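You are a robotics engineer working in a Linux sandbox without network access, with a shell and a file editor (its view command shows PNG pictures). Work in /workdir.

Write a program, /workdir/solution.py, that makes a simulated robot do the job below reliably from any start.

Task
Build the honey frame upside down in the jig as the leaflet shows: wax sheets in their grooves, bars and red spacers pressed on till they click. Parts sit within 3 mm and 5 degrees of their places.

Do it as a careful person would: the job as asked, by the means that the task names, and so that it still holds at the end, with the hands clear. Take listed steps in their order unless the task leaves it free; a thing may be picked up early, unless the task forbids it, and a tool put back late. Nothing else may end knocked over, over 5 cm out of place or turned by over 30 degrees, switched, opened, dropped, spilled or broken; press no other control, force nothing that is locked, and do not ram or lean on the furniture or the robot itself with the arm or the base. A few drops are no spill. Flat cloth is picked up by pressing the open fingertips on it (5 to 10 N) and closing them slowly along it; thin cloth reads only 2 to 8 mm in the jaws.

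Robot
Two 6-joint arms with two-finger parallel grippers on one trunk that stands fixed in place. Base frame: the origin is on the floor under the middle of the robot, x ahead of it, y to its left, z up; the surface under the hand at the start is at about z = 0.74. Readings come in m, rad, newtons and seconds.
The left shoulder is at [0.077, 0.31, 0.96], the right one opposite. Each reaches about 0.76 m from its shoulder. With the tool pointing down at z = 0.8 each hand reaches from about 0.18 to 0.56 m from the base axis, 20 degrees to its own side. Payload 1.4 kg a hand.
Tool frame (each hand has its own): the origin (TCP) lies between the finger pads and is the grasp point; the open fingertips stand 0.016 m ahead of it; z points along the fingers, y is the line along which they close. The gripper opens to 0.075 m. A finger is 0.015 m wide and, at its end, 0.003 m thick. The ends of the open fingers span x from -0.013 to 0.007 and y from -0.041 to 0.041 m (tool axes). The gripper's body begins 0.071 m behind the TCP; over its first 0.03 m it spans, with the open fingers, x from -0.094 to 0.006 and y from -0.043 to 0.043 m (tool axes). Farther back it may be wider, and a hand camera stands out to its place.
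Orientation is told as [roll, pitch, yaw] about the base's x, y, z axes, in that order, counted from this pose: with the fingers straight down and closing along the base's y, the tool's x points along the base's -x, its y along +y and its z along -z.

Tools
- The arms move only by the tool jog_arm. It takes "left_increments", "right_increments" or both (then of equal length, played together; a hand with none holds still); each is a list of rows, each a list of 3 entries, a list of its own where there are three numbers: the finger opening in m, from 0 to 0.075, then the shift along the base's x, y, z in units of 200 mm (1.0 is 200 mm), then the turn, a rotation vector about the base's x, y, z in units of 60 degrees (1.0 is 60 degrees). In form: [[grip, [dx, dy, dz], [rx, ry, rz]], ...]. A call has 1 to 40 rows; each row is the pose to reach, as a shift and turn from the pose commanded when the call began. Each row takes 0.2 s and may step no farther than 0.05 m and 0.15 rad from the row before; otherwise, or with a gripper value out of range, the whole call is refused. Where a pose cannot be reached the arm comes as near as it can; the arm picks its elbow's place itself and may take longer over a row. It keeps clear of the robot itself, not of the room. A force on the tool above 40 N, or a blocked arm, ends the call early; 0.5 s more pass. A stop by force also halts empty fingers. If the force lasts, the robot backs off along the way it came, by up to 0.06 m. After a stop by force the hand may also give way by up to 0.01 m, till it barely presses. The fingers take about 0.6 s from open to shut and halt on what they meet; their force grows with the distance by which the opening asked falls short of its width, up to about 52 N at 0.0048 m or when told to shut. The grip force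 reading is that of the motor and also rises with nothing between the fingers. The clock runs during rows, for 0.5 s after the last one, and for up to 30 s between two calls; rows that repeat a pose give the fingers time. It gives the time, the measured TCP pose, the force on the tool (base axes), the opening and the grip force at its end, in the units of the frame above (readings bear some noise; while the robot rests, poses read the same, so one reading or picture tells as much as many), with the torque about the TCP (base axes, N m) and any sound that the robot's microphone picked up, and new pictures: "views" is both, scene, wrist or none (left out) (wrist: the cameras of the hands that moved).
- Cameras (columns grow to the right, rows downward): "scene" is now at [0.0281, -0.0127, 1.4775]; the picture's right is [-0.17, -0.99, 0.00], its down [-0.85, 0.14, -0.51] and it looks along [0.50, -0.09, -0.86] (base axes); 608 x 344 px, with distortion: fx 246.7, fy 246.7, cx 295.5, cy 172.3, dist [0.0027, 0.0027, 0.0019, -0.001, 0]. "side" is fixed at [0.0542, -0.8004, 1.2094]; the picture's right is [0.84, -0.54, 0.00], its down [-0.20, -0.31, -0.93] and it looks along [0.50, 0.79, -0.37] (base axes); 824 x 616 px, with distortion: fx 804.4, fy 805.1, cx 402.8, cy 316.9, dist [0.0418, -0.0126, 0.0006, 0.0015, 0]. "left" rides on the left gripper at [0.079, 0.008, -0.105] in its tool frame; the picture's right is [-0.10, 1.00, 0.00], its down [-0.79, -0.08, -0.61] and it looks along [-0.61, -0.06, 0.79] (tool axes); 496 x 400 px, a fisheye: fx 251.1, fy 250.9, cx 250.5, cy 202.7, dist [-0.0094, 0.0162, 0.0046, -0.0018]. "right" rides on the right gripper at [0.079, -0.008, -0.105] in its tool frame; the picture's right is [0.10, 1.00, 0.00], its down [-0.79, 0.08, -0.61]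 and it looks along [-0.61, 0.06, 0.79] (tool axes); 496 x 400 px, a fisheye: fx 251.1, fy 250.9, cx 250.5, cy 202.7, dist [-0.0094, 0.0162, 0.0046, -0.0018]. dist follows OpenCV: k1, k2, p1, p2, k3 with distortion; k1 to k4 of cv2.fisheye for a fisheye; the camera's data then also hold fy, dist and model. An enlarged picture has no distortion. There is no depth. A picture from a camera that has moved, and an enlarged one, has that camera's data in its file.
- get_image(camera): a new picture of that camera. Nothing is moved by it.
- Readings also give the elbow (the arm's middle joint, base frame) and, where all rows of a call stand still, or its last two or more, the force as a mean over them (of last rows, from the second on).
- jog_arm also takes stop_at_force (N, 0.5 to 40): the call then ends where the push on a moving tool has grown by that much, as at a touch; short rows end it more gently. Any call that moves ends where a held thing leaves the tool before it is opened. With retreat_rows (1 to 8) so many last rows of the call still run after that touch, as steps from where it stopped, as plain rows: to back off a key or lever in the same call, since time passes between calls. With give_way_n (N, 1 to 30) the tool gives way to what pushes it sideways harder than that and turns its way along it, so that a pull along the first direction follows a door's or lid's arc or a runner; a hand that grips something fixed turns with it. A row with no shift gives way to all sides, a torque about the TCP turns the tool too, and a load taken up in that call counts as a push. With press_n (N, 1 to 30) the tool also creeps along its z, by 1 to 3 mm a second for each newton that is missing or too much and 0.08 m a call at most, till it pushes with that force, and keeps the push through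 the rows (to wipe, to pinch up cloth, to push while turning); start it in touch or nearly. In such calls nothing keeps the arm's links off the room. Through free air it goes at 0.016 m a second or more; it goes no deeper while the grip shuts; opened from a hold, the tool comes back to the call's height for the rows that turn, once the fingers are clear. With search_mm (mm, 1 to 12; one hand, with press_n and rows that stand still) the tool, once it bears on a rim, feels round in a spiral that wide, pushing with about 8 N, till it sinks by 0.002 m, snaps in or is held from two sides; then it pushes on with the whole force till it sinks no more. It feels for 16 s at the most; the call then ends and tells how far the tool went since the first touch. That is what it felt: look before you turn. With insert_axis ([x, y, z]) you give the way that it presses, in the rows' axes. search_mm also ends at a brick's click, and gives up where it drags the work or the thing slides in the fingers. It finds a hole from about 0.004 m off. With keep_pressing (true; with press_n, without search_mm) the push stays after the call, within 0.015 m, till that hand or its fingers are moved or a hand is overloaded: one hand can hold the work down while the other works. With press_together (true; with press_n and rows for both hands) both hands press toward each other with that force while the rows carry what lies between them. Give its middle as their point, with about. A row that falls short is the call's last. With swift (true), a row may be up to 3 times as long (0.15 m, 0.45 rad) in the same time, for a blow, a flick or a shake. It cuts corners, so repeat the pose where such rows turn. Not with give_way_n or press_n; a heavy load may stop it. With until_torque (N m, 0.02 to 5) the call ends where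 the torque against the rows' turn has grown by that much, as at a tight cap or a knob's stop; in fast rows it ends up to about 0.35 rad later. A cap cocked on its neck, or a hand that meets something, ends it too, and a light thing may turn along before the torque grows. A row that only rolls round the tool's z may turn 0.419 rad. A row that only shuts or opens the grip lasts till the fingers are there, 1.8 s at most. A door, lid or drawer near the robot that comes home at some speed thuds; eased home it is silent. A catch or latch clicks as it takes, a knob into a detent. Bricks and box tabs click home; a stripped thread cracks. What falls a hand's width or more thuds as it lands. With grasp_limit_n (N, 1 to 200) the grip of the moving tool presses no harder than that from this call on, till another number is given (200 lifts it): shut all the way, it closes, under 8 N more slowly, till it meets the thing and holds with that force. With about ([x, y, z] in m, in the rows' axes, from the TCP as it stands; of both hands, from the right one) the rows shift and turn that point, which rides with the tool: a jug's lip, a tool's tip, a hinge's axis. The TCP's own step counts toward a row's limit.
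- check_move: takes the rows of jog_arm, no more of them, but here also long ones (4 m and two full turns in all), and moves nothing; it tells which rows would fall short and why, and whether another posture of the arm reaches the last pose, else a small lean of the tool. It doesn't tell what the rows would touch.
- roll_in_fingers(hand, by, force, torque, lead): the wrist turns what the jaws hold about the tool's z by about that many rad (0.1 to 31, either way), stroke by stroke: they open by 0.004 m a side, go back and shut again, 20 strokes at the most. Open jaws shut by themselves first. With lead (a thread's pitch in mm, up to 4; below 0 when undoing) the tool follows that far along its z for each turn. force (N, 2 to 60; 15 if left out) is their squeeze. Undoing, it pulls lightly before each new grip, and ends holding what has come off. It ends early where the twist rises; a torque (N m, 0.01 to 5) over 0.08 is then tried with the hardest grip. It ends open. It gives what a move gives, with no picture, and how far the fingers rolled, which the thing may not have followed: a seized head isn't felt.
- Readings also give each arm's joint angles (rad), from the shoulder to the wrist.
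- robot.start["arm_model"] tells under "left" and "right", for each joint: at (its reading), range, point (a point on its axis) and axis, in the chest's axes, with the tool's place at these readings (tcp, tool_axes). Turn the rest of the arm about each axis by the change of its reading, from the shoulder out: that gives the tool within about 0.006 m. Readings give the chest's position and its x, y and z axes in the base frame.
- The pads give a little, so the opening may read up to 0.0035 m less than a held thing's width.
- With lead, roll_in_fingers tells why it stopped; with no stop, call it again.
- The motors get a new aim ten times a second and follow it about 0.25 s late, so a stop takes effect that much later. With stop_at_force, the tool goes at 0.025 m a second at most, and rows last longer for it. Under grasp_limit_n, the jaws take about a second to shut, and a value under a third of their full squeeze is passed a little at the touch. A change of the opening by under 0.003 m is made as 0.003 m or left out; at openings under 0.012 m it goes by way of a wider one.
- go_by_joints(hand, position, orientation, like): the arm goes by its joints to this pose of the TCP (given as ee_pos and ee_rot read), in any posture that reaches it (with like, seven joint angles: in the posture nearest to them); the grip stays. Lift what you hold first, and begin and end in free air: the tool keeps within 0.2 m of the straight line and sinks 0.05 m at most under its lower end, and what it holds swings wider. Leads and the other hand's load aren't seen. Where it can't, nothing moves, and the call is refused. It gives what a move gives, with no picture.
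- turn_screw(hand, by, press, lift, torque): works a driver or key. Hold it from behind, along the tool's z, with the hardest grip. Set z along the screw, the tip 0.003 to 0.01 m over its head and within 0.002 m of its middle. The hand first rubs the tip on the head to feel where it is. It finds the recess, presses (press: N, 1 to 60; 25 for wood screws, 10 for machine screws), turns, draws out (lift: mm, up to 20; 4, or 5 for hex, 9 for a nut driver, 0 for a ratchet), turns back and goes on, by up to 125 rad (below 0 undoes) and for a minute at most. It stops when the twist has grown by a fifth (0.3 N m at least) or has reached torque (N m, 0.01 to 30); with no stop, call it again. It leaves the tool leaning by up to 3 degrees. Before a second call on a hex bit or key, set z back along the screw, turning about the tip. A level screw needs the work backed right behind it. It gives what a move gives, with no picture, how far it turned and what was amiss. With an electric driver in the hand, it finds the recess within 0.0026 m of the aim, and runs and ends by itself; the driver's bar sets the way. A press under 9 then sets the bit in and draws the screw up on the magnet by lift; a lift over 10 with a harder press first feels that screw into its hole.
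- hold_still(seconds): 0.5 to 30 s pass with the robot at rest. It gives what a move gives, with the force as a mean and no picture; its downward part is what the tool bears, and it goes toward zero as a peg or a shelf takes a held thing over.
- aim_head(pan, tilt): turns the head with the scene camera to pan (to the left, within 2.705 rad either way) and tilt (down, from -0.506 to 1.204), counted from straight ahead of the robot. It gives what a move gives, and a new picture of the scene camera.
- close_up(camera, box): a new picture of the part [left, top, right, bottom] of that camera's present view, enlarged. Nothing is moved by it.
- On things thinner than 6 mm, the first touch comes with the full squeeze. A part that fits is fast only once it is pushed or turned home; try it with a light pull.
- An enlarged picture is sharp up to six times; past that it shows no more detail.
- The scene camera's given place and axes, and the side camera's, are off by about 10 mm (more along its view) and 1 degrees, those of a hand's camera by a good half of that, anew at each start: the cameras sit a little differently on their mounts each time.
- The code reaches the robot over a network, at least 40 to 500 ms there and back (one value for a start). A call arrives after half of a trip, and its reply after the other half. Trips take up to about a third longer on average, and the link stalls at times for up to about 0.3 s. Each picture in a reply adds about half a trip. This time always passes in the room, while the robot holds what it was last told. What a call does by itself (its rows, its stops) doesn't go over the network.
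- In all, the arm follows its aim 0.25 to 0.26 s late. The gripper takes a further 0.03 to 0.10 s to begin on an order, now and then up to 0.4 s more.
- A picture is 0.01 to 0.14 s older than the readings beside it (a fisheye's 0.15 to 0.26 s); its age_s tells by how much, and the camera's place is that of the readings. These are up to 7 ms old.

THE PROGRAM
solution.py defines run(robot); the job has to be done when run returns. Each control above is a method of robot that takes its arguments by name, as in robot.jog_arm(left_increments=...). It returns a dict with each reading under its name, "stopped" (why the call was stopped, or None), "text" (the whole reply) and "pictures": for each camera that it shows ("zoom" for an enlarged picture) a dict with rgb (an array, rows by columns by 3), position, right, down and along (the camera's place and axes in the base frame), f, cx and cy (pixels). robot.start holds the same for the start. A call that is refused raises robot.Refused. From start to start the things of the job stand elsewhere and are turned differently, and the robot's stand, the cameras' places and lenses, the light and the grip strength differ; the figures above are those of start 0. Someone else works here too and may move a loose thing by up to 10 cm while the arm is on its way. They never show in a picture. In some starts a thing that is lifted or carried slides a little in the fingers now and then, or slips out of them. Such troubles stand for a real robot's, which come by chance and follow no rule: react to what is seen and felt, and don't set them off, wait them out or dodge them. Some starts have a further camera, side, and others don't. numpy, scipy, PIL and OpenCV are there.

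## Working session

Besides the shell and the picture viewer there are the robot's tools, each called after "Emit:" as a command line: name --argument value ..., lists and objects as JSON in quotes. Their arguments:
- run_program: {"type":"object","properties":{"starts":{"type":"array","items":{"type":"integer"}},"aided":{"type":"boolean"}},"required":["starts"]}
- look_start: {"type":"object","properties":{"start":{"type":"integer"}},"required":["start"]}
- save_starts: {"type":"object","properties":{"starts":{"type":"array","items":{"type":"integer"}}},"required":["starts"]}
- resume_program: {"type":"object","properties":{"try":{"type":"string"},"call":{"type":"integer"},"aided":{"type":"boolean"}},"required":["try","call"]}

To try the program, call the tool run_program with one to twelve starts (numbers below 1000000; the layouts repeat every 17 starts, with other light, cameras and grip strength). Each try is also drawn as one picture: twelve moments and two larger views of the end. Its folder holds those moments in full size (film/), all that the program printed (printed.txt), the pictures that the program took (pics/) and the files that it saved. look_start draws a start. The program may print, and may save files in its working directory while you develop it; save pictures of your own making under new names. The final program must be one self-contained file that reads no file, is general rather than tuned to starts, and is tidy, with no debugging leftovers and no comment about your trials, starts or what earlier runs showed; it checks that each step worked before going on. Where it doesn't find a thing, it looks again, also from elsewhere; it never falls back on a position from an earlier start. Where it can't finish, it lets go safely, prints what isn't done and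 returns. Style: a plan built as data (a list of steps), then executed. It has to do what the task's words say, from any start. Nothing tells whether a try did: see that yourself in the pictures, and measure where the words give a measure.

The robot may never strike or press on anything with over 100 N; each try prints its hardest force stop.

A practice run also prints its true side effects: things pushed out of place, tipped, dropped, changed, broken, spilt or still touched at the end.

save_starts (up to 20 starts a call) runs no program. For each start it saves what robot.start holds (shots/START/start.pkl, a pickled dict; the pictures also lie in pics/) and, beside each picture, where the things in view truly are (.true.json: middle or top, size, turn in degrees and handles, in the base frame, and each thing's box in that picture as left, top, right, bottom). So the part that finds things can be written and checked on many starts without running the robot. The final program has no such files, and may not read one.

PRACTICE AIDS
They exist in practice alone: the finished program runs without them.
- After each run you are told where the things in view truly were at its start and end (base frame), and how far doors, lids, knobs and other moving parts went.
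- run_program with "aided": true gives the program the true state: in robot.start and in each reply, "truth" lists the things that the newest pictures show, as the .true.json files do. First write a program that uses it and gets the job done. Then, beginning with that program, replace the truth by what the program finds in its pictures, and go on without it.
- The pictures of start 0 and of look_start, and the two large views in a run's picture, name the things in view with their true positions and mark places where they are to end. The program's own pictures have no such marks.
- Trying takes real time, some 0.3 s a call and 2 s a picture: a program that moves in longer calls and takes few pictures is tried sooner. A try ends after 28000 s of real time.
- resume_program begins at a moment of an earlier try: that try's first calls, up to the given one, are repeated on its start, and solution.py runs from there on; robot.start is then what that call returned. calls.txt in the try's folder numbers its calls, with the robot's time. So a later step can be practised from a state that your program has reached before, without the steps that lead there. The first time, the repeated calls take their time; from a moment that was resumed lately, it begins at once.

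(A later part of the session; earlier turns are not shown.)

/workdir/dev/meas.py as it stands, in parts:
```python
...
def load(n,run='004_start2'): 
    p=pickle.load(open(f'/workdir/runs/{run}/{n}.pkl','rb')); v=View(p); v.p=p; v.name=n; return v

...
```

```bash
cd /workdir; cat src/h_cell.py src/i_hold.py; cat dev/lib.py dev/hooks.py dev/study2.py; cat solution.py
```

```text
# ---------------------------------------------------------------- the workplace as the robot knows it

TRUNK = Body("trunk", [box((-200, 120), (-190, 190), (0, 900), "unknown")], pose(Z * TABLE_Z))
WALL = [box((-400, 600), (625, 700), (0, 900), "unknown")]
UNSEEN = Body("unseen", [box((220, 900), (-700, 700), (0, 160), "unknown")], pose(Z * TABLE_Z))


def aimed(spot, azimuths, tilts, rolls, distance):
    """Tool poses that point at spot from that distance, leaning from straight down (all angles in degrees)."""
    turns = Rotation.from_euler("ZYZ", [(a, -t, r - a) for a in azimuths for t in tilts for r in rolls], degrees=True)
    poses = np.tile(pose(spot), (len(turns), 1, 1))
    poses[:, :3, :3] = turns.as_matrix() @ DOWN
    return poses @ pose(-Z * distance)


class Cell:
    """Knows where things are, looks at them, and moves the arms between them."""

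    def __init__(self, robot):
        self.robot = robot
        self.head = Head(robot)
        self.arms = [Arm(robot, "left", 1), Arm(robot, "right", -1)]
        self.bench, self.backdrop, self.parts = None, [UNSEEN], []
        self.rng = np.random.default_rng(0)

    def other(self, arm):
        return self.arms[arm is self.arms[0]]

    def bodies(self):
        hands = [body for arm in self.arms for body in (*arm.fingers.values(), arm.palm, *arm.links)]
        return [self.bench] * (self.bench is not None) + self.parts + hands

    def room(self, arm, without=(), alone=False):
        """All that the arm has to keep clear of; if alone, the other arm is taken to give way."""
        parts = [part for part in self.parts if part is not arm.held and part not in without]
        return Room([TRUNK] + [self.bench] * (self.bench is not None) + self.backdrop + parts,
                    None if alone else self.other(arm).bulk() + (0, 0, 0, 0.02))

    # ------------------------------------------------------------ moving

    def passable(self, arm, room, a, b, ends):
        """Whether the way from posture a to b keeps clear; near the route's ends it may be as tight as they are."""
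        length, done = np.abs(b - a) @ vec(0.55, 0.55, 0.45, 0.3, 0.25, 0.22) + 1e-9, 0.0
        while done < length:
            q = a + (b - a) * done / length
            p = arm.tool(q)[:3, 3]
            need = min([0.022] + [least - 3 * MM + 0.12 * np.linalg.norm(p - end) for end, least in ends])
            free = arm.clearance(room, q, laden=True, enough=0.08)
            if free < need:
                return False
            done += max(2 * (free - need), 0.015)
        return True

    def route(self, arm, goal):
        """Postures by way of which the arm gets to the goal clear of everything."""
        room = self.room(arm)
        nodes = [arm.q, goal]
        ends = [(arm.tool(q)[:3, 3], arm.clearance(room, q, laden=True)) for q in nodes]
        for q in nodes[:2]:
            T = arm.tool(q)
            nodes += [arm.joints(shifted(T, shift)) for far in (0.04, 0.08, 0.14, 0.2)
                      for shift in (Z * far, -T[:3, 2] * far, (Z - X) * far * 0.7)]
        for part in self.rng.random(50):
            q = nodes[0] + (goal - nodes[0]) * part + self.rng.normal(size=6) * 0.25
            nodes.append(q - self.rng.random() * vec(0, 0.7, 0.3, 0, 0, 0))
        nodes = np.array(nodes[:2] + [q for q in nodes[2:] if slack(q) > 0.03
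                                      and arm.clearance(room, q, laden=True) > min(0.022, *(e[1] for e in ends))])
        costs, proven = cdist(nodes, nodes, w=(3, 3, 2, 1, 1, 0.5)) + 0.15, set()
        for _ in range(250):
            before = dijkstra(costs, indices=1, return_predecessors=True)[1]
            way = [0]
            while before[way[-1]] >= 0:
                way.append(before[way[-1]])
            if way[-1] != 1:
                break
            for i, j in zip(way, way[1:]):
                if (i, j) not in proven and not self.passable(arm, room, nodes[i], nodes[j], ends):
                    costs[i, j] = costs[j, i] = 0
                    break
                proven.add((i, j))
            else:
                return nodes[way[1:]]
        return None

    def go(self, arm, T):
        """Takes the tool to pose T; the other arm makes way if need be."""
        goal, other = arm.joints(T), self.other(arm)
        if slack(goal) < 0:
            raise Trouble(f"the {arm.name} arm cannot reach there")
        hindered = arm.clearance(self.room(arm), goal, laden=True) < arm.clearance(self.room(arm, alone=True), goal, laden=True)
        way = None if hindered else self.route(arm, goal)
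        if way is None and not self.parked(other):
            self.park(other)
            return self.go(arm, T)
        way = self.route(arm, goal) if way is None else way
        if way is None:
            raise Trouble(f"no clear way for the {arm.name} arm")
        arm.travel(way, 0.7 if arm.held else 1.0)

    @staticmethod
    def rest(arm):
        return joints_for(arm.side, pose((0.24, 0.42 * arm.side, 1.0), turn(Z * 0.6 * arm.side) @ DOWN))

    def parked(self, arm):
        return np.abs(arm.q - self.rest(arm)).max() < 0.1

    def park(self, arm):
        if not self.parked(arm):
            way = self.route(arm, self.rest(arm))
            if way is None:
                raise Trouble(f"no clear way back for the {arm.name} arm")
            arm.travel(way)

    # ------------------------------------------------------------ looking

    def look(self, shots, doubts):
        """Fits the cameras and the doubted parts to the shots (camera, view); gives the matches."""
        shots = [(camera, view) for camera, view in shots if view]
        views, bodies = [view for _, view in shots], self.bodies()
        marks = [self.bench] + [part for part in self.parts if part.seated and part not in doubts]
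        cameras = {camera: camera.freedom([view for taker, view in shots if taker is camera])
                   for camera in dict.fromkeys([camera for camera, _ in shots] + [arm for arm in self.arms if arm.held])}
        parts = {part: Freedom([part], part.middle(), basis) for part, basis in doubts.items()}
        adrift = []
        for camera, freedom in cameras.items():
            own = [view for taker, view in shots if taker is camera]
            if sum(len(group.uv) for group in edge_groups(own, marks, bodies, 7.0)) > 25:
                fit(own, marks, bodies, [freedom])
            else:
                adrift.append(freedom)
        for part, freedom in parts.items():
            fit(views, [part], bodies, [freedom] + adrift)
        groups = fit(views, marks + list(parts), bodies, [*cameras.values(), *parts.values()], wide=False)
        for camera, freedom in cameras.items():
            camera.learn(freedom)
        for part, freedom in parts.items():
            part.spread = freedom.spread
        return groups

    def sees(self, eye, points, ignoring=()):
        """The share of the points that nothing hides from eye."""
        offsets = np.atleast_2d(points) - eye
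        far = cast(eye, unit(offsets), [body for body in self.bodies() if body not in ignoring])[0]
        return np.mean(far > np.linalg.norm(offsets, axis=1) - 6 * MM)

    def vantage(self, arm, points, distance, facing=None):
        """A tool pose from which the arm's camera sees the points well, or None; it looks along facing if it can."""
        poses = np.vstack([aimed(np.mean(points, 0), range(-120, 121, 20), (25, 45, 60, 75), range(-120, 121, 30), far)
                           for far in (distance, distance + 0.06)])
        qs = arm.joints(poses)
        sights = unit(np.mean(points, 0) - (poses @ arm.lens)[:, :3, 3])
        costs = 0.05 * np.linalg.norm(qs - arm.q, axis=1) + np.arange(len(qs)) // (len(qs) // 2) * 0.15
        costs += 0 if facing is None else 1 - np.abs(sights @ facing)
        room, own, best = self.room(arm), [*arm.carried(), *arm.links], (np.inf, None)
        for k in sorted(np.flatnonzero(slack(qs) > 0.08), key=lambda k: costs[k])[:400]:
            if costs[k] >= best[0]:
                break
            if arm.clearance(room, qs[k]) > 0.03:
                hidden = 1 - self.sees((poses[k] @ arm.lens)[:3, 3], points, own)
                best = min(best, (costs[k] + 1.5 * hidden, poses[k]), key=lambda option: option[0])
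        return best[1]

    # ------------------------------------------------------------ getting to know the place

    def find_lens(self, arm):
        """Works out how the hand's camera sits from how it sees the fingers."""
        shots, groups = [], []
        for opening in (WIDE_OPEN, 0.02):
            arm.set_opening(opening)
            hand = [Body(body.name, body.pieces, body.T) for body in arm.carried()]
            shots.append((arm.enlarged((110, 120, 390, 400)), hand))
        freedom = Freedom([view for view, _ in shots], arm.eye()[:3, 3], turned(arm.T, doubt((6, 4, 7), 0.5)))
        for reach, widths in ((70, (4, 3)), (10, (2.5, 1.5)), (7, (1.2, 0.9, 0.8))):
            groups = [group for view, hand in shots for group in edge_groups([view], hand[:2], hand)]
            for group in groups:
                group.measure(reach)
            if reach > 10:
                search(groups, [freedom], reach)
            settle(groups, [freedom], widths)
        arm.lens = inverse(arm.T) @ freedom.motion @ arm.eye()
        return groups

    def table_view(self):
        """The head's picture of the whole work area."""
        self.head.whole.T = self.head.eye()
        uv = self.head.whole.project([(x, y, TABLE_Z) for x, y in ((0.26, -0.5), (0.26, 0.5), (0.85, -0.5), (0.85, 0.5))])[0]
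        return self.head.enlarged(np.clip(np.r_[uv.min(0) - 8, uv.max(0) + 8], 0, np.tile(self.head.whole.size, 2)))

    def find_bench(self, view):
        """Finds the jig; the racks stand beside it with their parts."""
        for x, y, yaw in Overhead(view, TABLE_Z + 0.015, self.bodies()).patches("jig", 0.07, 0.464, np.arange(-45, 45, 3) * DEG, 3):
            bench = Body("bench", BENCH, pose((x, y, TABLE_Z), turn(Z * yaw)), compact=False)
            parts = [Part(kind, bench.T @ T) for kind, T in RACKED]
            view.T = self.head.eye()
            stand = Freedom([bench, *parts], bench.T[:3, 3], doubt((8, 8, 0), (0, 0, 2)))
            camera = self.head.freedom([view])
            groups = fit([view], [bench, *parts], [bench, *parts] + self.bodies(), [stand, camera])
            if agreement(groups, [bench])[0] > 0.4:
                self.head.learn(camera)
                self.bench, self.parts = bench, parts
                return groups
        raise Trouble("the jig is not to be seen")

    def find(self, kind, view):
        """The loose part of that kind that best explains something new in the head's view, or None."""
        bodies, (low, high) = self.bodies(), Part(kind, np.eye(4)).bounds
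        width, length, height = high - low
        overhead, best = Overhead(view, TABLE_Z + 0.6 * height, bodies), (0.4, None)
        yaws = np.arange(-90, 90, 2 if length > 0.1 else 10) * DEG
        for x, y, yaw in overhead.patches(kind.pieces[0].material, width + 0.2 * height, length, yaws, 3):
            if best[0] > 0.6 or x > 0.78 or abs(y - self.bench.T[1, 3]) > 0.6:
                continue
            near = self.head.close_up(vec(x, y, TABLE_Z), 0.3 * length + 0.03)
            for rise in (0, 0.01)[:1 + (kind is BOTTOM)]:
                spot = vec(x, y, TABLE_Z)
                part = Part(kind, pose(spot + (view.T[:3, 3] - spot) * rise / (view.T[2, 3] - TABLE_Z), turn(Z * yaw)))
                freedom = Freedom([part], part.middle(), kind.loose(5))
                share, count = agreement(fit([near], [part], bodies + [part], [freedom]))
                part.spread = freedom.spread
                if count > 6:
                    best = max(best, (share, part), key=lambda option: option[0])
        return best[1]

    def survey(self):
        for arm in self.arms:
            self.go(arm, pose((0.29, 0.39 * arm.side, 0.98), turn(Z * 0.3 * arm.side) @ turn(Y * 0.15) @ DOWN))
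            self.find_lens(arm)
            self.park(arm)
        self.head.aim(0.0, 0.92)
        view = self.table_view()
        self.find_bench(view)
        for kind in (TOP, BOTTOM, RED, RED):
            part = self.find(kind, view)
            self.parts += [part] * (part is not None)
        self.backdrop = Overhead(view, TABLE_Z, self.bodies()).backdrop() + [Body("wall", WALL, self.bench.T)]
        for arm in self.arms:
            for y, facing in ((0.05, None), (0.2, unit(vec(1, arm.side, -1)))):
                spot = apply(self.bench.T, (0.04, y * arm.side, 0.02))
                self.go(arm, self.vantage(arm, [spot], 0.2, facing))
                bars = {part: part.kind.loose(2) for part in self.parts if part.kind in (TOP, BOTTOM)}
                self.look([(arm, arm.close_up(spot, 0.2))], bars)
            self.park(arm)


# ---------------------------------------------------------------- choosing how to hold a part

@dataclass(eq=False)
class Berth:
    """A pose in which a part lies or is to lie, and how high it has to be lifted to be free there."""
    T: np.ndarray
    entry: float
    final: bool = False


@dataclass(eq=False)
class Hold:
    arm: Arm
    tool: np.ndarray     # the tool's pose in the part's frame
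    width: float
    cost: float
    end: np.ndarray = None    # the part's pose when it is let go


def holds_on(part, T):
    """Tool poses in the frame of a part that lies at T, with the width between the pads and a price for each."""
    up, poses, widths, prices = T[2, :3], [], [], []
    skews = (0, -7, 7, -13, 13, -18, 18, -22, 22, -26, 26) if part.kind in (TOP, BOTTOM) else (0,)
    angles = np.array(list(itertools.product(skews, range(-95, 96, 5)))) * DEG
    leans = Rotation.from_euler("XY", angles).as_matrix()
    for (point, axis, width), sign in itertools.product(part.kind.holds, BOTH):
        if abs(axis @ up) > 0.5:
            continue
        point, close = vec(*point) * MM, sign * axis
        down = unit(close * (close @ up) - up)
        tools = np.tile(pose(point), (len(leans), 1, 1))
        tools[:, :3, :3] = np.c_[np.cross(close, down), close, down] @ leans
        tools = tools @ pose(-Z * 0.01)
        tips = np.array([(x, y * (width / 2 + 2), 16, 1000) for x in (-4.1, 7) for y in BOTH]) * MM
        lowest = ((T @ tools)[:, 2] @ tips.T).min(1)
        tools[:, :3, 3] += np.maximum(TABLE_Z + 1.5 * MM - lowest, 0)[:, None] * up
        poses.append(tools)
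        widths.append(np.full(len(leans), width * MM))
        prices.append(1.5 * np.abs(angles[:, 0]) + 0.1 * angles[:, 1] ** 2
                      + 2 * np.linalg.norm(np.cross(point - part.centre, up)))
    return np.vstack(poses), np.concatenate(widths), np.concatenate(prices)


def tightness(qs):
    least = np.min([slack(q) for q in qs], axis=0)
    return np.where(least < 0.03, np.inf, 12 * np.maximum(0.2 - least, 0) ** 2 + 4 * np.maximum(0.08 - least, 0))


def crowding(arm, room, T, opening):
    """The price of a tool pose for being near things."""
    free = arm.clearance(room, arm.joints(T), opening, enough=0.02, grace=8 * MM)
    return np.inf if free < 4 * MM else 60 * max(0.009 - free, 0)


def leverage(arm, T, point):
    """The lever that an upright force at point has on the soft wrist joints."""
    return np.linalg.norm(jacobian(arm.side, arm.joints(T), point)[2, 3:])


def letting_go(arm, room, part, tool, width, berth):
    """The price of the best way to bring a part so held into a berth, and the pose in which it is then let go."""
    best = np.inf, None
    for twin in part.twins:
        end = berth.T @ twin
        price = tightness(arm.joints(np.array([end @ tool, shifted(end @ tool, Z * (berth.entry + 0.008))])))
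        price += 1.5 * leverage(arm, end @ tool, end[:3, 3]) * bool(berth.final and part.kind.presses)
        for short in np.arange(0, 0.071 if part.kind is WAX else 0.001, 0.01):
            if price + 8 * short < best[0]:
                cost = price + 8 * short + crowding(arm, room, shifted(end @ tool, Z * short), width + 0.012)
                best = min(best, (cost, shifted(end, Z * short)), key=lambda option: option[0])
    return best


def best_hold(cell, part, source, berth):
    """The cheapest hold by which one arm takes the part from one berth to the other, or None."""
    tools, widths, prices = holds_on(part, source.T)
    itself, best = Room([Body("part", part.pieces)]), None
    for arm in cell.arms:
        room = cell.room(arm, without=[part], alone=True)
        starts = source.T @ tools
        costs = prices + tightness([arm.joints(starts), arm.joints(shifted(starts, Z * (source.entry + 0.008)))])
        ends = [tightness([arm.joints(shifted(berth.T @ twin @ tools, Z * rise)) for rise in (0, berth.entry + 0.008)])
                for twin in part.twins]
        least = costs + np.min(ends, axis=0)
        for k in np.argsort(least)[:500]:
            if least[k] >= (best.cost if best else np.inf):
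                break
            if itself.clearance(np.c_[apply(tools[k], HAND_BALLS[:, :3]), HAND_BALLS[:, 3]], floor=-np.inf) < 0.012:
                continue
            cost = costs[k] + crowding(arm, room, starts[k], widths[k] + 0.022)
            if cost < (best.cost if best else np.inf):
                price, end = letting_go(arm, room, part, tools[k], widths[k], berth)
                if cost + price < (best.cost if best else np.inf):
                    best = Hold(arm, tools[k], widths[k], cost + price, end)
    return best
import sys,pickle,time,glob,json
for _f in sorted(glob.glob('/workdir/src/[a-y]_*.py')): exec(compile(open(_f).read(),_f,'exec'))
np.set_printoptions(precision=2,suppress=True,linewidth=170)
def draw(v,groups,scale=2,gain=1.2):
    im=cv2.resize(np.clip(v.rgb*gain,0,255).astype(np.uint8),None,fx=scale,fy=scale,interpolation=cv2.INTER_CUBIC)
    for g in groups:
        if g.view is not v: continue
        uv=v.project(apply(g.body.T,g.local))[0]; m=g.matches(1.2).max(1)/g.worth if hasattr(g,'quality') else np.zeros(len(uv))
        for u,k in zip(uv,m):
            cv2.circle(im,tuple(np.rint(((u+0.5)*scale-0.5)*16).astype(int)),18,(0,60,255) if k>0.4 else (255,0,60),-1,cv2.LINE_AA,4)
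    return im
def tile(ims,n,out):
    h=max(i.shape[0] for i in ims); w=max(i.shape[1] for i in ims); W=np.zeros((h*((len(ims)+n-1)//n),w*n,3),np.uint8)
    for k,i in enumerate(ims): W[(k//n)*h:(k//n)*h+i.shape[0],(k%n)*w:(k%n)*w+i.shape[1]]=i
    cv2.imwrite(out,W[...,::-1])
def read_pose(r,h): return pose(r[h+'_ee_pos'],Rotation.from_euler('xyz',r[h+'_ee_rot']).as_matrix()@DOWN)
def true_things(s):
    seen={}
    for f in glob.glob(f'/workdir/shots/{s%17}/pics/*.true.json'):
        for th in json.load(open(f))['things']: seen[(th['name'],tuple(th['centre']))]=th
    return [seen[k] for k in sorted(seen)]
def true_world(s):
    th=true_things(s); y0=min(t['centre'][1] for t in th if t['name']=='side bar')-0.285
    B=[Body('bench',BENCH,pose((.465,y0,.74)))]
    for t in th:
        sh={'frame spacer':SPACER,'grooved top bar':TOP_BAR,'side bar':SIDE_BAR,'thin bottom bar':BOTTOM_BAR,'wax foundation sheet':SHEET}.get(t['name'])
        if sh: B.append(Body(t['name'],sh,pose((*t['centre'][:2],t['foot_top_z'][0]),turn(Z*(t['yaw']+90)*DEG))))
    return B
# development-only instrumentation, exec'd after lib.py inside a try
import os
LOG=open('log.txt','w',buffering=1); COUNT=[0]; CLOCK=[0]
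def note(*a): print(f'{CLOCK[0]:6.1f}',*a,file=LOG)
SC=np.array([1e3]*3+[180/np.pi]*3)
def snap(name,groups,views=None):
    views=views or list(dict.fromkeys(g.view for g in groups))
    if views:
        COUNT[0]+=1; ims=[draw(v,groups,1,1.15) for v in views]
        W=np.zeros((max(i.shape[0] for i in ims),sum(i.shape[1] for i in ims),3),np.uint8); x=0
        for i in ims: W[:i.shape[0],x:x+i.shape[1]]=i; x+=i.shape[1]
        cv2.imwrite(f'v{COUNT[0]:03d}.jpg',W[...,::-1],[1,88])
    return f'v{COUNT[0]:03d}'
def wrap(cls,name,after=None,before=None):
    f=getattr(cls,name)
    def g(self,*a,**k):
        b=before(self,*a,**k) if before else None
        r=f(self,*a,**k)
        if after: after(self,r,b,*a,**k)
        return r
    setattr(cls,name,g)
def inb(cell,T):
    g=gap(np.eye(4),inverse(cell.bench.T)@T)*SC; return np.array2string(g,precision=1,suppress_small=True)
def ag(groups,b): s,n=agreement(groups,b); return f'{s:.2f}/{n:.0f}'
def look_b(c,shots,doubts,**k): return ([cam.eye() for cam,v in shots],{p:p.T.copy() for p in doubts},time.process_time())
def look_a(c,groups,b,shots,doubts,**k):
    t=time.process_time()-b[2]
    n=snap('look',groups,[v for cam,v in shots if v])
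    s=' '.join(f"{cam.name[0]}:{ag([g for g in groups if g.view is v],None)} d{np.linalg.norm(gap(e,cam.eye())[:3])*1e3:.1f}" for (cam,v),e in zip(shots,b[0]) if v)
    note(n,s,*[f"| {p.name} {ag(groups,[p])} {inb(c,p.T)} mv{np.linalg.norm(gap(T,p.T)[:3])*1e3:.1f} sd{np.array2string(np.sqrt(np.diag(p.spread))[:3]*1e3,precision=1)}" for p,T in b[1].items()],f't{t:.1f}')
wrap(Cell,'look',look_a,look_b)
wrap(Cell,'find_lens',lambda c,g,b,arm: note(snap('',g),'lens',arm.name,ag(g,None),gap(b,arm.lens)*SC),lambda c,arm:arm.lens.copy())
wrap(Cell,'find_bench',lambda c,g,b,v: note(snap('',g),'bench',ag(g,[c.bench]),gap(np.eye(4),c.bench.T)*SC))
wrap(Cell,'find',lambda c,p,b,kind,*a,**k: note('find',kind.name,p and inb(c,p.T)))
def route_a(c,w,b,arm,goal,**k):
    t=time.process_time()-b
    if w is None or len(w)>2 or t>1.5: note('route',arm.name,None if w is None else len(w),f't{t:.1f}')
wrap(Cell,'route',route_a,lambda *a,**k:time.process_time())
LAST=[None]
def read_a(arm,r,b,reply):
    CLOCK[0]=reply['clock']; LAST[0]=reply
    for line in reply['text'].split('\n'):
        if not line.startswith(('left_','right_','clock','chest','head pan','left joints','right joints','truth','picture')) and line.strip(): note('   >>',line[:260])
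wrap(Arm,'read',read_a)
def dump(cell,name):
    import copy
    st=dict(bench=cell.bench.T,parts=[(p.kind.name,p.T,p.seated) for p in cell.parts],backdrop=[(b.name,b.T) for b in cell.backdrop],
      head=(cell.head.errors,cell.head.cover,cell.head.whole),
      arms=[dict(errors=a.errors,cover=a.cover,lens=a.lens,q=a.q,aim=a.aim,lead=a.lead,opening=a.opening,width=a.width,grip=a.grip,whole=a.whole,held=cell.parts.index(a.held) if a.held else None) for a in cell.arms])
    st['head']=st['head'][:2]+(st['head'][2].__dict__,)
    for a in st['arms']: a['whole']=a['whole'].__dict__
    pickle.dump(st,open(name+'.pkl','wb'))
exec(open('/workdir/dev/lib.py').read())
class Fake:
    def __init__(s,k): s.start=pickle.load(open(f'/workdir/shots/{k}/start.pkl','rb'))
KIND={'frame spacer':RED,'grooved top bar':TOP,'side bar':SIDE,'thin bottom bar':BOTTOM,'wax foundation sheet':WAX}
def fake_cell(s):
    c=Cell(Fake(s)); W=true_world(s); c.bench=Body('bench',BENCH,W[0].T,False); c.parts=[Part(KIND[b.name],b.T) for b in W[1:]]; c.backdrop=[Body('wall',WALL,c.bench.T)]
    return c
def desc(h,p):
    if not h: return 'NONE'
    T=p.T@h.tool; return f"{h.arm.name[0]}{h.cost:.2f}@{(apply(h.tool,Z*.01)*1e3).round().astype(int).tolist()} t{np.degrees(np.arccos(-T[2,2])):.0f} k{np.degrees(np.arcsin(abs(T[2,1]))):.0f}".replace(', ',',')
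if __name__=='__main__':
  for s in range(17):
    c=fake_cell(s); out=[]; t=time.time()
    for kind,seat in [(TOP,(0,0,20)),(SIDE,(0,-173.75,20)),(SIDE,(0,0,20)),(SIDE,(0,173.75,20)),(WAX,(0,86.9,32)),(WAX,(0,-86.9,32)),(BOTTOM,(0,0,150)),(RED,(0,189,20)),(RED,(0,-189,20))]:
        ps=[p for p in c.parts if p.kind is kind and not p.seated]; p=min(ps,key=lambda p:p.T[0,3]+p.T[1,3])
        B=Berth(c.bench.T@place(*seat),kind.entry*MM,True)
        h=best_hold(c,p,Berth(p.T,.025 if kind in(SIDE,WAX) else .01),B); out.append(desc(h,p)); p.T=B.T; p.seated=True
    print(s,round(c.bench.T[1,3],2),' | '.join(out),f'{time.time()-t:.0f}s')
exec(open('/workdir/dev/lib.py').read()); exec(open('/workdir/dev/hooks.py').read())
def run(robot):
    c=Cell(robot); v=c.survey()
    note('backdrop',[b.T[:2,3].round(2).tolist() for b in c.backdrop])
    for a in c.arms: note(a.name,a.errors[:6]/DEG,a.errors[6:12]*SC,np.sqrt(np.diag(a.cover))[:6]/DEG)
```

View /workdir/start0/pics/000_side.png

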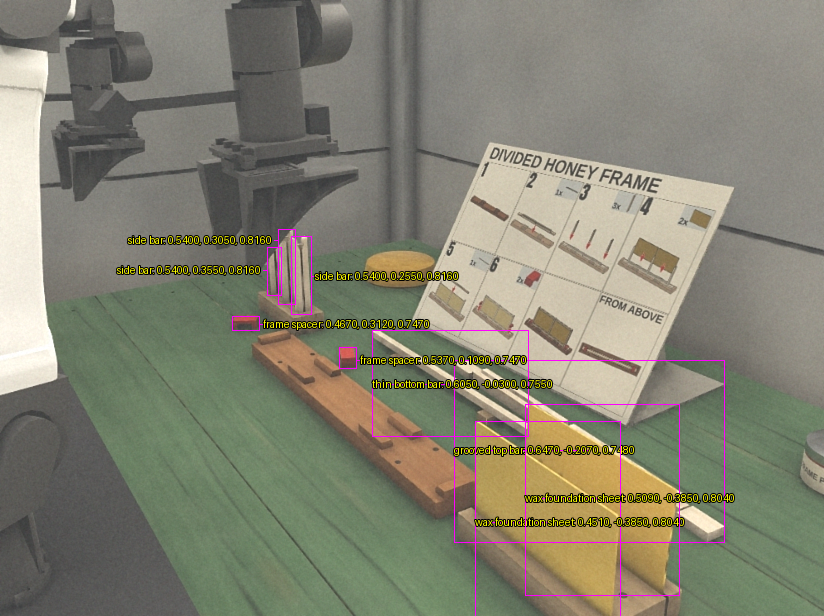

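View /workdir/start0/pics/000_scene.png

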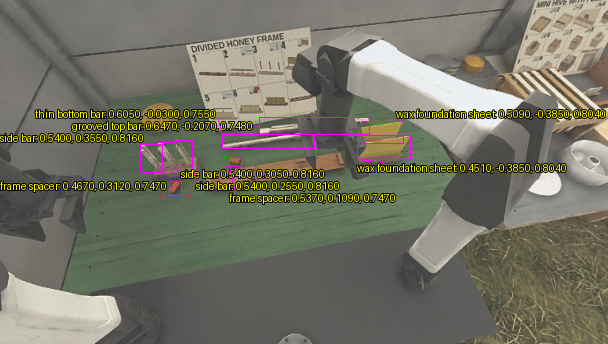

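Emit:
run_program --starts '[2,0]'

```text
start 2: the program ran to its end; ended at 48 s after 28 calls; force stops 0; side effects: none; picture: runs/012_start2/film.png
truly, at the start (base frame, m): grooved top bar middle [0.555, 0.039, 0.748], turned -86.0 degrees; wax foundation sheet middle [0.451, -0.335, 0.804], turned -90.0 degrees; wax foundation sheet middle [0.509, -0.335, 0.804], turned -90.0 degrees; side bar middle [0.54, 0.405, 0.816], turned -90.0 degrees; side bar middle [0.54, 0.355, 0.816], turned -90.0 degrees; side bar middle [0.54, 0.305, 0.816], turned -90.0 degrees; thin bottom bar middle [0.605, 0.02, 0.755], turned -90.0 degrees; frame spacer middle [0.388, 0.475, 0.747], turned 145.0 degrees; frame spacer middle [0.301, 0.296, 0.747], turned -119.0 degrees
truly, at the end (base frame, m): grooved top bar middle [0.555, 0.039, 0.748], turned -86.0 degrees; wax foundation sheet middle [0.451, -0.335, 0.804], turned -90.0 degrees; wax foundation sheet middle [0.509, -0.335, 0.804], turned -90.0 degrees; side bar middle [0.54, 0.405, 0.816], turned -90.0 degrees; side bar middle [0.54, 0.355, 0.816], turned -90.0 degrees; side bar middle [0.54, 0.305, 0.816], turned -90.0 degrees; thin bottom bar middle [0.605, 0.02, 0.755], turned -90.0 degrees; frame spacer middle [0.388, 0.475, 0.747], turned 145.0 degrees; frame spacer middle [0.301, 0.296, 0.747], turned -119.0 degrees

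start 0: the program ran to its end; ended at 58 s after 28 calls; force stops 0; side effects: none; picture: runs/012_start0/film.png
truly, at the start (base frame, m): grooved top bar middle [0.647, -0.207, 0.748], turned 87.0 degrees; wax foundation sheet middle [0.451, -0.385, 0.804], turned -90.0 degrees; wax foundation sheet middle [0.509, -0.385, 0.804], turned -90.0 degrees; side bar middle [0.54, 0.355, 0.816], turned -90.0 degrees; side bar middle [0.54, 0.305, 0.816], turned -90.0 degrees; side bar middle [0.54, 0.255, 0.816], turned -90.0 degrees; thin bottom bar middle [0.605, -0.03, 0.755], turned -90.0 degrees; frame spacer middle [0.467, 0.312, 0.747], turned -122.0 degrees; frame spacer middle [0.537, 0.109, 0.747], turned -24.0 degrees
truly, at the end (base frame, m): grooved top bar middle [0.647, -0.207, 0.748], turned 87.0 degrees; wax foundation sheet middle [0.451, -0.385, 0.804], turned -90.0 degrees; wax foundation sheet middle [0.509, -0.385, 0.804], turned -90.0 degrees; side bar middle [0.54, 0.355, 0.816], turned -90.0 degrees; side bar middle [0.54, 0.305, 0.816], turned -90.0 degrees; side bar middle [0.54, 0.255, 0.816], turned -90.0 degrees; thin bottom bar middle [0.605, -0.03, 0.755], turned -90.0 degrees; frame spacer middle [0.467, 0.312, 0.747], turned -122.0 degrees; frame spacer middle [0.537, 0.109, 0.747], turned -24.0 degrees
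```

```bash
cd /workdir; cat runs/012_start2/log.txt; cat runs/012_start0/log.txt; ls runs/012_start0; cat tools/show.py; ls shots/0 shots/0/pics; python - <<'E'
import json
d=json.load(open('shots/0/pics/000_scene.true.json'))
print(d.keys())
for t in d['things']: print(t)
E
```

```text
   5.4 v001 lens left 0.83/158 [-10.4   -2.13   7.1   -0.34  -0.87   0.6 ]
  12.2 v002 lens right 0.74/138 [-2.92  1.8   1.65  0.68  0.15 -1.07]
  14.4 v003 bench 0.81/139 [468.85  -0.89 740.     0.     0.    -0.2 ]
  14.4 find top bar [90.9 18.7  0.2 -0.  -0.1  4.5]
  14.4 find bottom bar [141.6   0.2  10.    0.2  -0.1   0.1]
  14.4 find spacer [-163.3  276.5    0.     0.     0.   -29.3]
  14.4 find spacer [-76.2 455.2   0.    0.    0.   54.6]
  22.5 v004 l:0.87/267 d27.1 | top bar 0.98/79 [89.9 18.2  0.4  0.  -0.2  4.5] mv1.1 sd[0.2 0.2 0.3] | bottom bar 0.80/36 [141.2  -0.1   9.4   0.2  -0.2   0.1] mv0.7 sd[1.6 0.6 1.8] t0.1
  26.1 v005 l:0.80/180 d2.0 | top bar 0.91/57 [89.8 18.4  0.6  0.  -0.3  4.6] mv0.2 sd[0.3 0.4 0.3] | bottom bar 0.78/23 [141.    0.3   9.8   0.1  -0.3   0.2] mv0.6 sd[1.6 1.2 1.8] t0.1
  36.9 v006 r:0.87/246 d13.4 | top bar 0.93/65 [89.7 18.7  0.6  0.  -0.4  4.5] mv0.4 sd[0.3 0.3 0.3] | bottom bar 0.74/33 [140.7   0.1   9.6   0.1  -0.4   0.2] mv0.4 sd[1.6 0.5 1.8] t0.1
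  41.1 v007 r:0.78/167 d1.9 | top bar 0.84/46 [89.3 18.5  0.3  0.1 -0.4  4.4] mv0.6 sd[0.3 0.3 0.3] | bottom bar 0.80/22 [140.   -0.2   9.    0.2  -0.5   0.1] mv1.0 sd[1.5 1.5 1.8] t0.1
  47.9 backdrop [[0.62, -0.66], [0.62, -0.63], [0.84, -0.48], [0.84, -0.45], [0.84, -0.42], [0.73, -0.24], [0.73, -0.21], [0.72, -0.18], [0.72, -0.15], [0.71, -0.12], [0.71, -0.09], [0.7, -0.06], [0.7, -0.03], [0.69, 0.0], [0.69, 0.03], [0.68, 0.06], [0.67, 0.09], [0.67, 0.12], [0.67, 0.15], [0.67, 0.18], [0.7, 0.21], [0.8, 0.24], [0.77, 0.33], [0.75, 0.36], [0.74, 0.39], [0.74, 0.42], [0.75, 0.45], [0.77, 0.48], [0.62, 0.6], [0.47, -0.0]]
  47.9 left [-0.1  -0.17 -0.22 -0.29  0.97  5.15] [  1.89 -16.79   0.11   0.01   0.    -0.1 ] [0.92 0.77 1.19 0.73 0.47 0.85]
  47.9 right [-0.8  -0.21 -0.07 -0.18 -0.14 -5.76] [ -1.14 -14.06   0.03   0.     0.    -0.8 ] [0.93 0.79 1.2  0.7  0.42 0.87]
   5.7 v001 lens left 0.82/150 [ 2.27  2.8   1.88  0.03 -0.03 -0.08]
  15.6 v002 lens right 0.75/141 [-10.42  -1.57   5.34   0.48   0.52  -0.05]
  18.2 v003 bench 0.76/130 [474.68 -23.37 740.     0.     0.     0.7 ]
  18.2 find top bar [ 183.4 -177.8    0.4   -0.1   -0.1   -3. ]
  18.2 find bottom bar [141.1   0.5  10.5  -0.5  -0.1  -0.4]
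  18.2 find spacer [ 73.5 139.7   0.    0.    0.   65.9]
  18.2 find spacer [  3.5 342.2   0.    0.    0.  -31.4]
  28.3 v004 l:0.85/225 d5.2 | top bar 0.98/44 [ 182.1 -178.5    0.4   -0.1   -0.2   -3. ] mv1.5 sd[0.6 0.7 0.3] | bottom bar 0.80/34 [140.7   0.5   9.9  -0.4  -0.1  -0.4] mv0.7 sd[1.6 4.  1.8] t0.1
  33.5 v005 l:0.75/134 d2.2 | top bar 1.00/10 [ 182.3 -177.2    0.4   -0.1   -0.2   -3.1] mv1.4 sd[1.5 0.4 0.3] | bottom bar 0.79/21 [140.5   1.3  10.2  -0.4  -0.2  -0.3] mv0.9 sd[1.5 1.5 1.8] t0.1
  45.5 v006 r:0.85/230 d12.6 | top bar 0.99/45 [ 182.6 -177.1    0.4   -0.1   -0.3   -2.9] mv0.4 sd[0.6 0.8 0.3] | bottom bar 0.81/35 [140.4   0.1  10.3  -0.4  -0.3  -0.3] mv1.2 sd[1.6 0.5 1.8] t0.1
  50.5 v007 r:0.85/198 d2.7 | top bar 0.96/40 [ 181.5 -178.     0.6   -0.1   -0.3   -3.2] mv1.5 sd[0.7 0.5 0.3] | bottom bar 0.75/22 [140.6   0.7  10.4  -0.2  -0.3  -0.4] mv0.6 sd[1.7 1.6 1.2] t0.1
  57.9 backdrop [[0.87, -0.51], [0.82, -0.48], [0.81, -0.45], [0.81, -0.42], [0.83, -0.27], [0.73, -0.24], [0.73, -0.21], [0.73, -0.18], [0.73, -0.15], [0.73, -0.12], [0.72, -0.09], [0.72, -0.06], [0.72, -0.03], [0.72, 0.0], [0.71, 0.03], [0.71, 0.06], [0.71, 0.09], [0.71, 0.12], [0.71, 0.15], [0.71, 0.18], [0.76, 0.21], [0.75, 0.33], [0.74, 0.36], [0.74, 0.39], [0.74, 0.42], [0.76, 0.45], [0.81, 0.48], [0.62, 0.6], [0.47, -0.02]]
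  57.9 left [ 0.15  0.06 -0.26  0.02  2.63  1.65] [ 3.57  0.24  0.05  0.03 -0.01  0.15] [0.94 0.79 1.21 0.69 0.38 0.9 ]
  57.9 right [ 0.36  0.09 -0.55 -1.09 -1.21 -1.05] [ 6.33  2.28  0.05 -0.03 -0.    0.36] [0.89 0.73 1.16 0.73 0.43 0.71]
calls.txt
film
film.png
log.txt
pics
printed.txt
solution.py
v001.jpg
v002.jpg
v003.jpg
v004.jpg
v005.jpg
v006.jpg
v007.jpg
# usage: show.py run ncols scale ids...
import sys,cv2,numpy as np,glob
d=glob.glob('/workdir/runs/'+sys.argv[1]+'*')[0] if '_' not in sys.argv[1] else '/workdir/runs/'+sys.argv[1]
ims=[cv2.imread(f'{d}/v{int(k):03d}.jpg') for k in sys.argv[4:]]; s=float(sys.argv[3]); n=int(sys.argv[2])
ims=[cv2.resize(i,None,fx=s,fy=s,interpolation=cv2.INTER_AREA) for i in ims]
for i,k in zip(ims,sys.argv[4:]): cv2.putText(i,k,(3,14),0,.5,(0,255,255),1)
rows=[]
for r in range(0,len(ims),n):
    h=max(i.shape[0] for i in ims[r:r+n]); rows.append(np.hstack([np.pad(i,((0,h-i.shape[0]),(0,0),(0,0))) for i in ims[r:r+n]]))
w=max(r.shape[1] for r in rows); cv2.imwrite('/tmp/o.png',np.vstack([np.pad(r,((0,0),(0,w-r.shape[1]),(0,0))) for r in rows]))
shots/0:
pics
start.pkl

shots/0/pics:
000_left.json
000_left.png
000_left.true.json
000_right.json
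000_right.png
000_right.true.json
000_scene.json
000_scene.png
000_scene.true.json
000_side.json
000_side.png
000_side.true.json
dict_keys(['time_s', 'things'])
{'name': 'grooved top bar', 'centre': [0.647, -0.207, 0.748], 'size': [0.432, 0.022, 0.016], 'yaw': 87.0, 'tilt': 0, 'foot_top_z': [0.74, 0.756], 'box': [259, 117, 369, 134]}
{'name': 'wax foundation sheet', 'centre': [0.451, -0.385, 0.804], 'size': [0.169, 0.002, 0.116], 'yaw': -90.0, 'tilt': 1, 'foot_top_z': [0.746, 0.862], 'box': [357, 135, 410, 159]}
{'name': 'wax foundation sheet', 'centre': [0.509, -0.385, 0.804], 'size': [0.169, 0.002, 0.116], 'yaw': -90.0, 'tilt': 1, 'foot_top_z': [0.746, 0.862], 'box': [361, 121, 403, 143]}
{'name': 'side bar', 'centre': [0.54, 0.355, 0.816], 'size': [0.009, 0.022, 0.14], 'yaw': -90.0, 'tilt': 0, 'foot_top_z': [0.746, 0.886], 'box': [140, 144, 162, 172]}
{'name': 'side bar', 'centre': [0.54, 0.305, 0.816], 'size': [0.009, 0.022, 0.14], 'yaw': -90.0, 'tilt': 0, 'foot_top_z': [0.746, 0.886], 'box': [157, 142, 177, 169]}
{'name': 'side bar', 'centre': [0.54, 0.255, 0.816], 'size': [0.009, 0.022, 0.14], 'yaw': -90.0, 'tilt': 0, 'foot_top_z': [0.746, 0.886], 'box': [175, 140, 192, 167]}
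{'name': 'thin bottom bar', 'centre': [0.605, -0.03, 0.755], 'size': [0.356, 0.01, 0.01], 'yaw': -90.0, 'tilt': 0, 'foot_top_z': [0.75, 0.76], 'box': [222, 134, 314, 148]}
{'name': 'frame spacer', 'centre': [0.467, 0.312, 0.747], 'size': [0.02, 0.037, 0.015], 'yaw': -122.0, 'tilt': 0, 'foot_top_z': [0.74, 0.755], 'box': [169, 181, 181, 195]}
{'name': 'frame spacer', 'centre': [0.537, 0.109, 0.747], 'size': [0.02, 0.037, 0.015], 'yaw': -24.0, 'tilt': 0, 'foot_top_z': [0.74, 0.755], 'box': [229, 157, 241, 166]}
```

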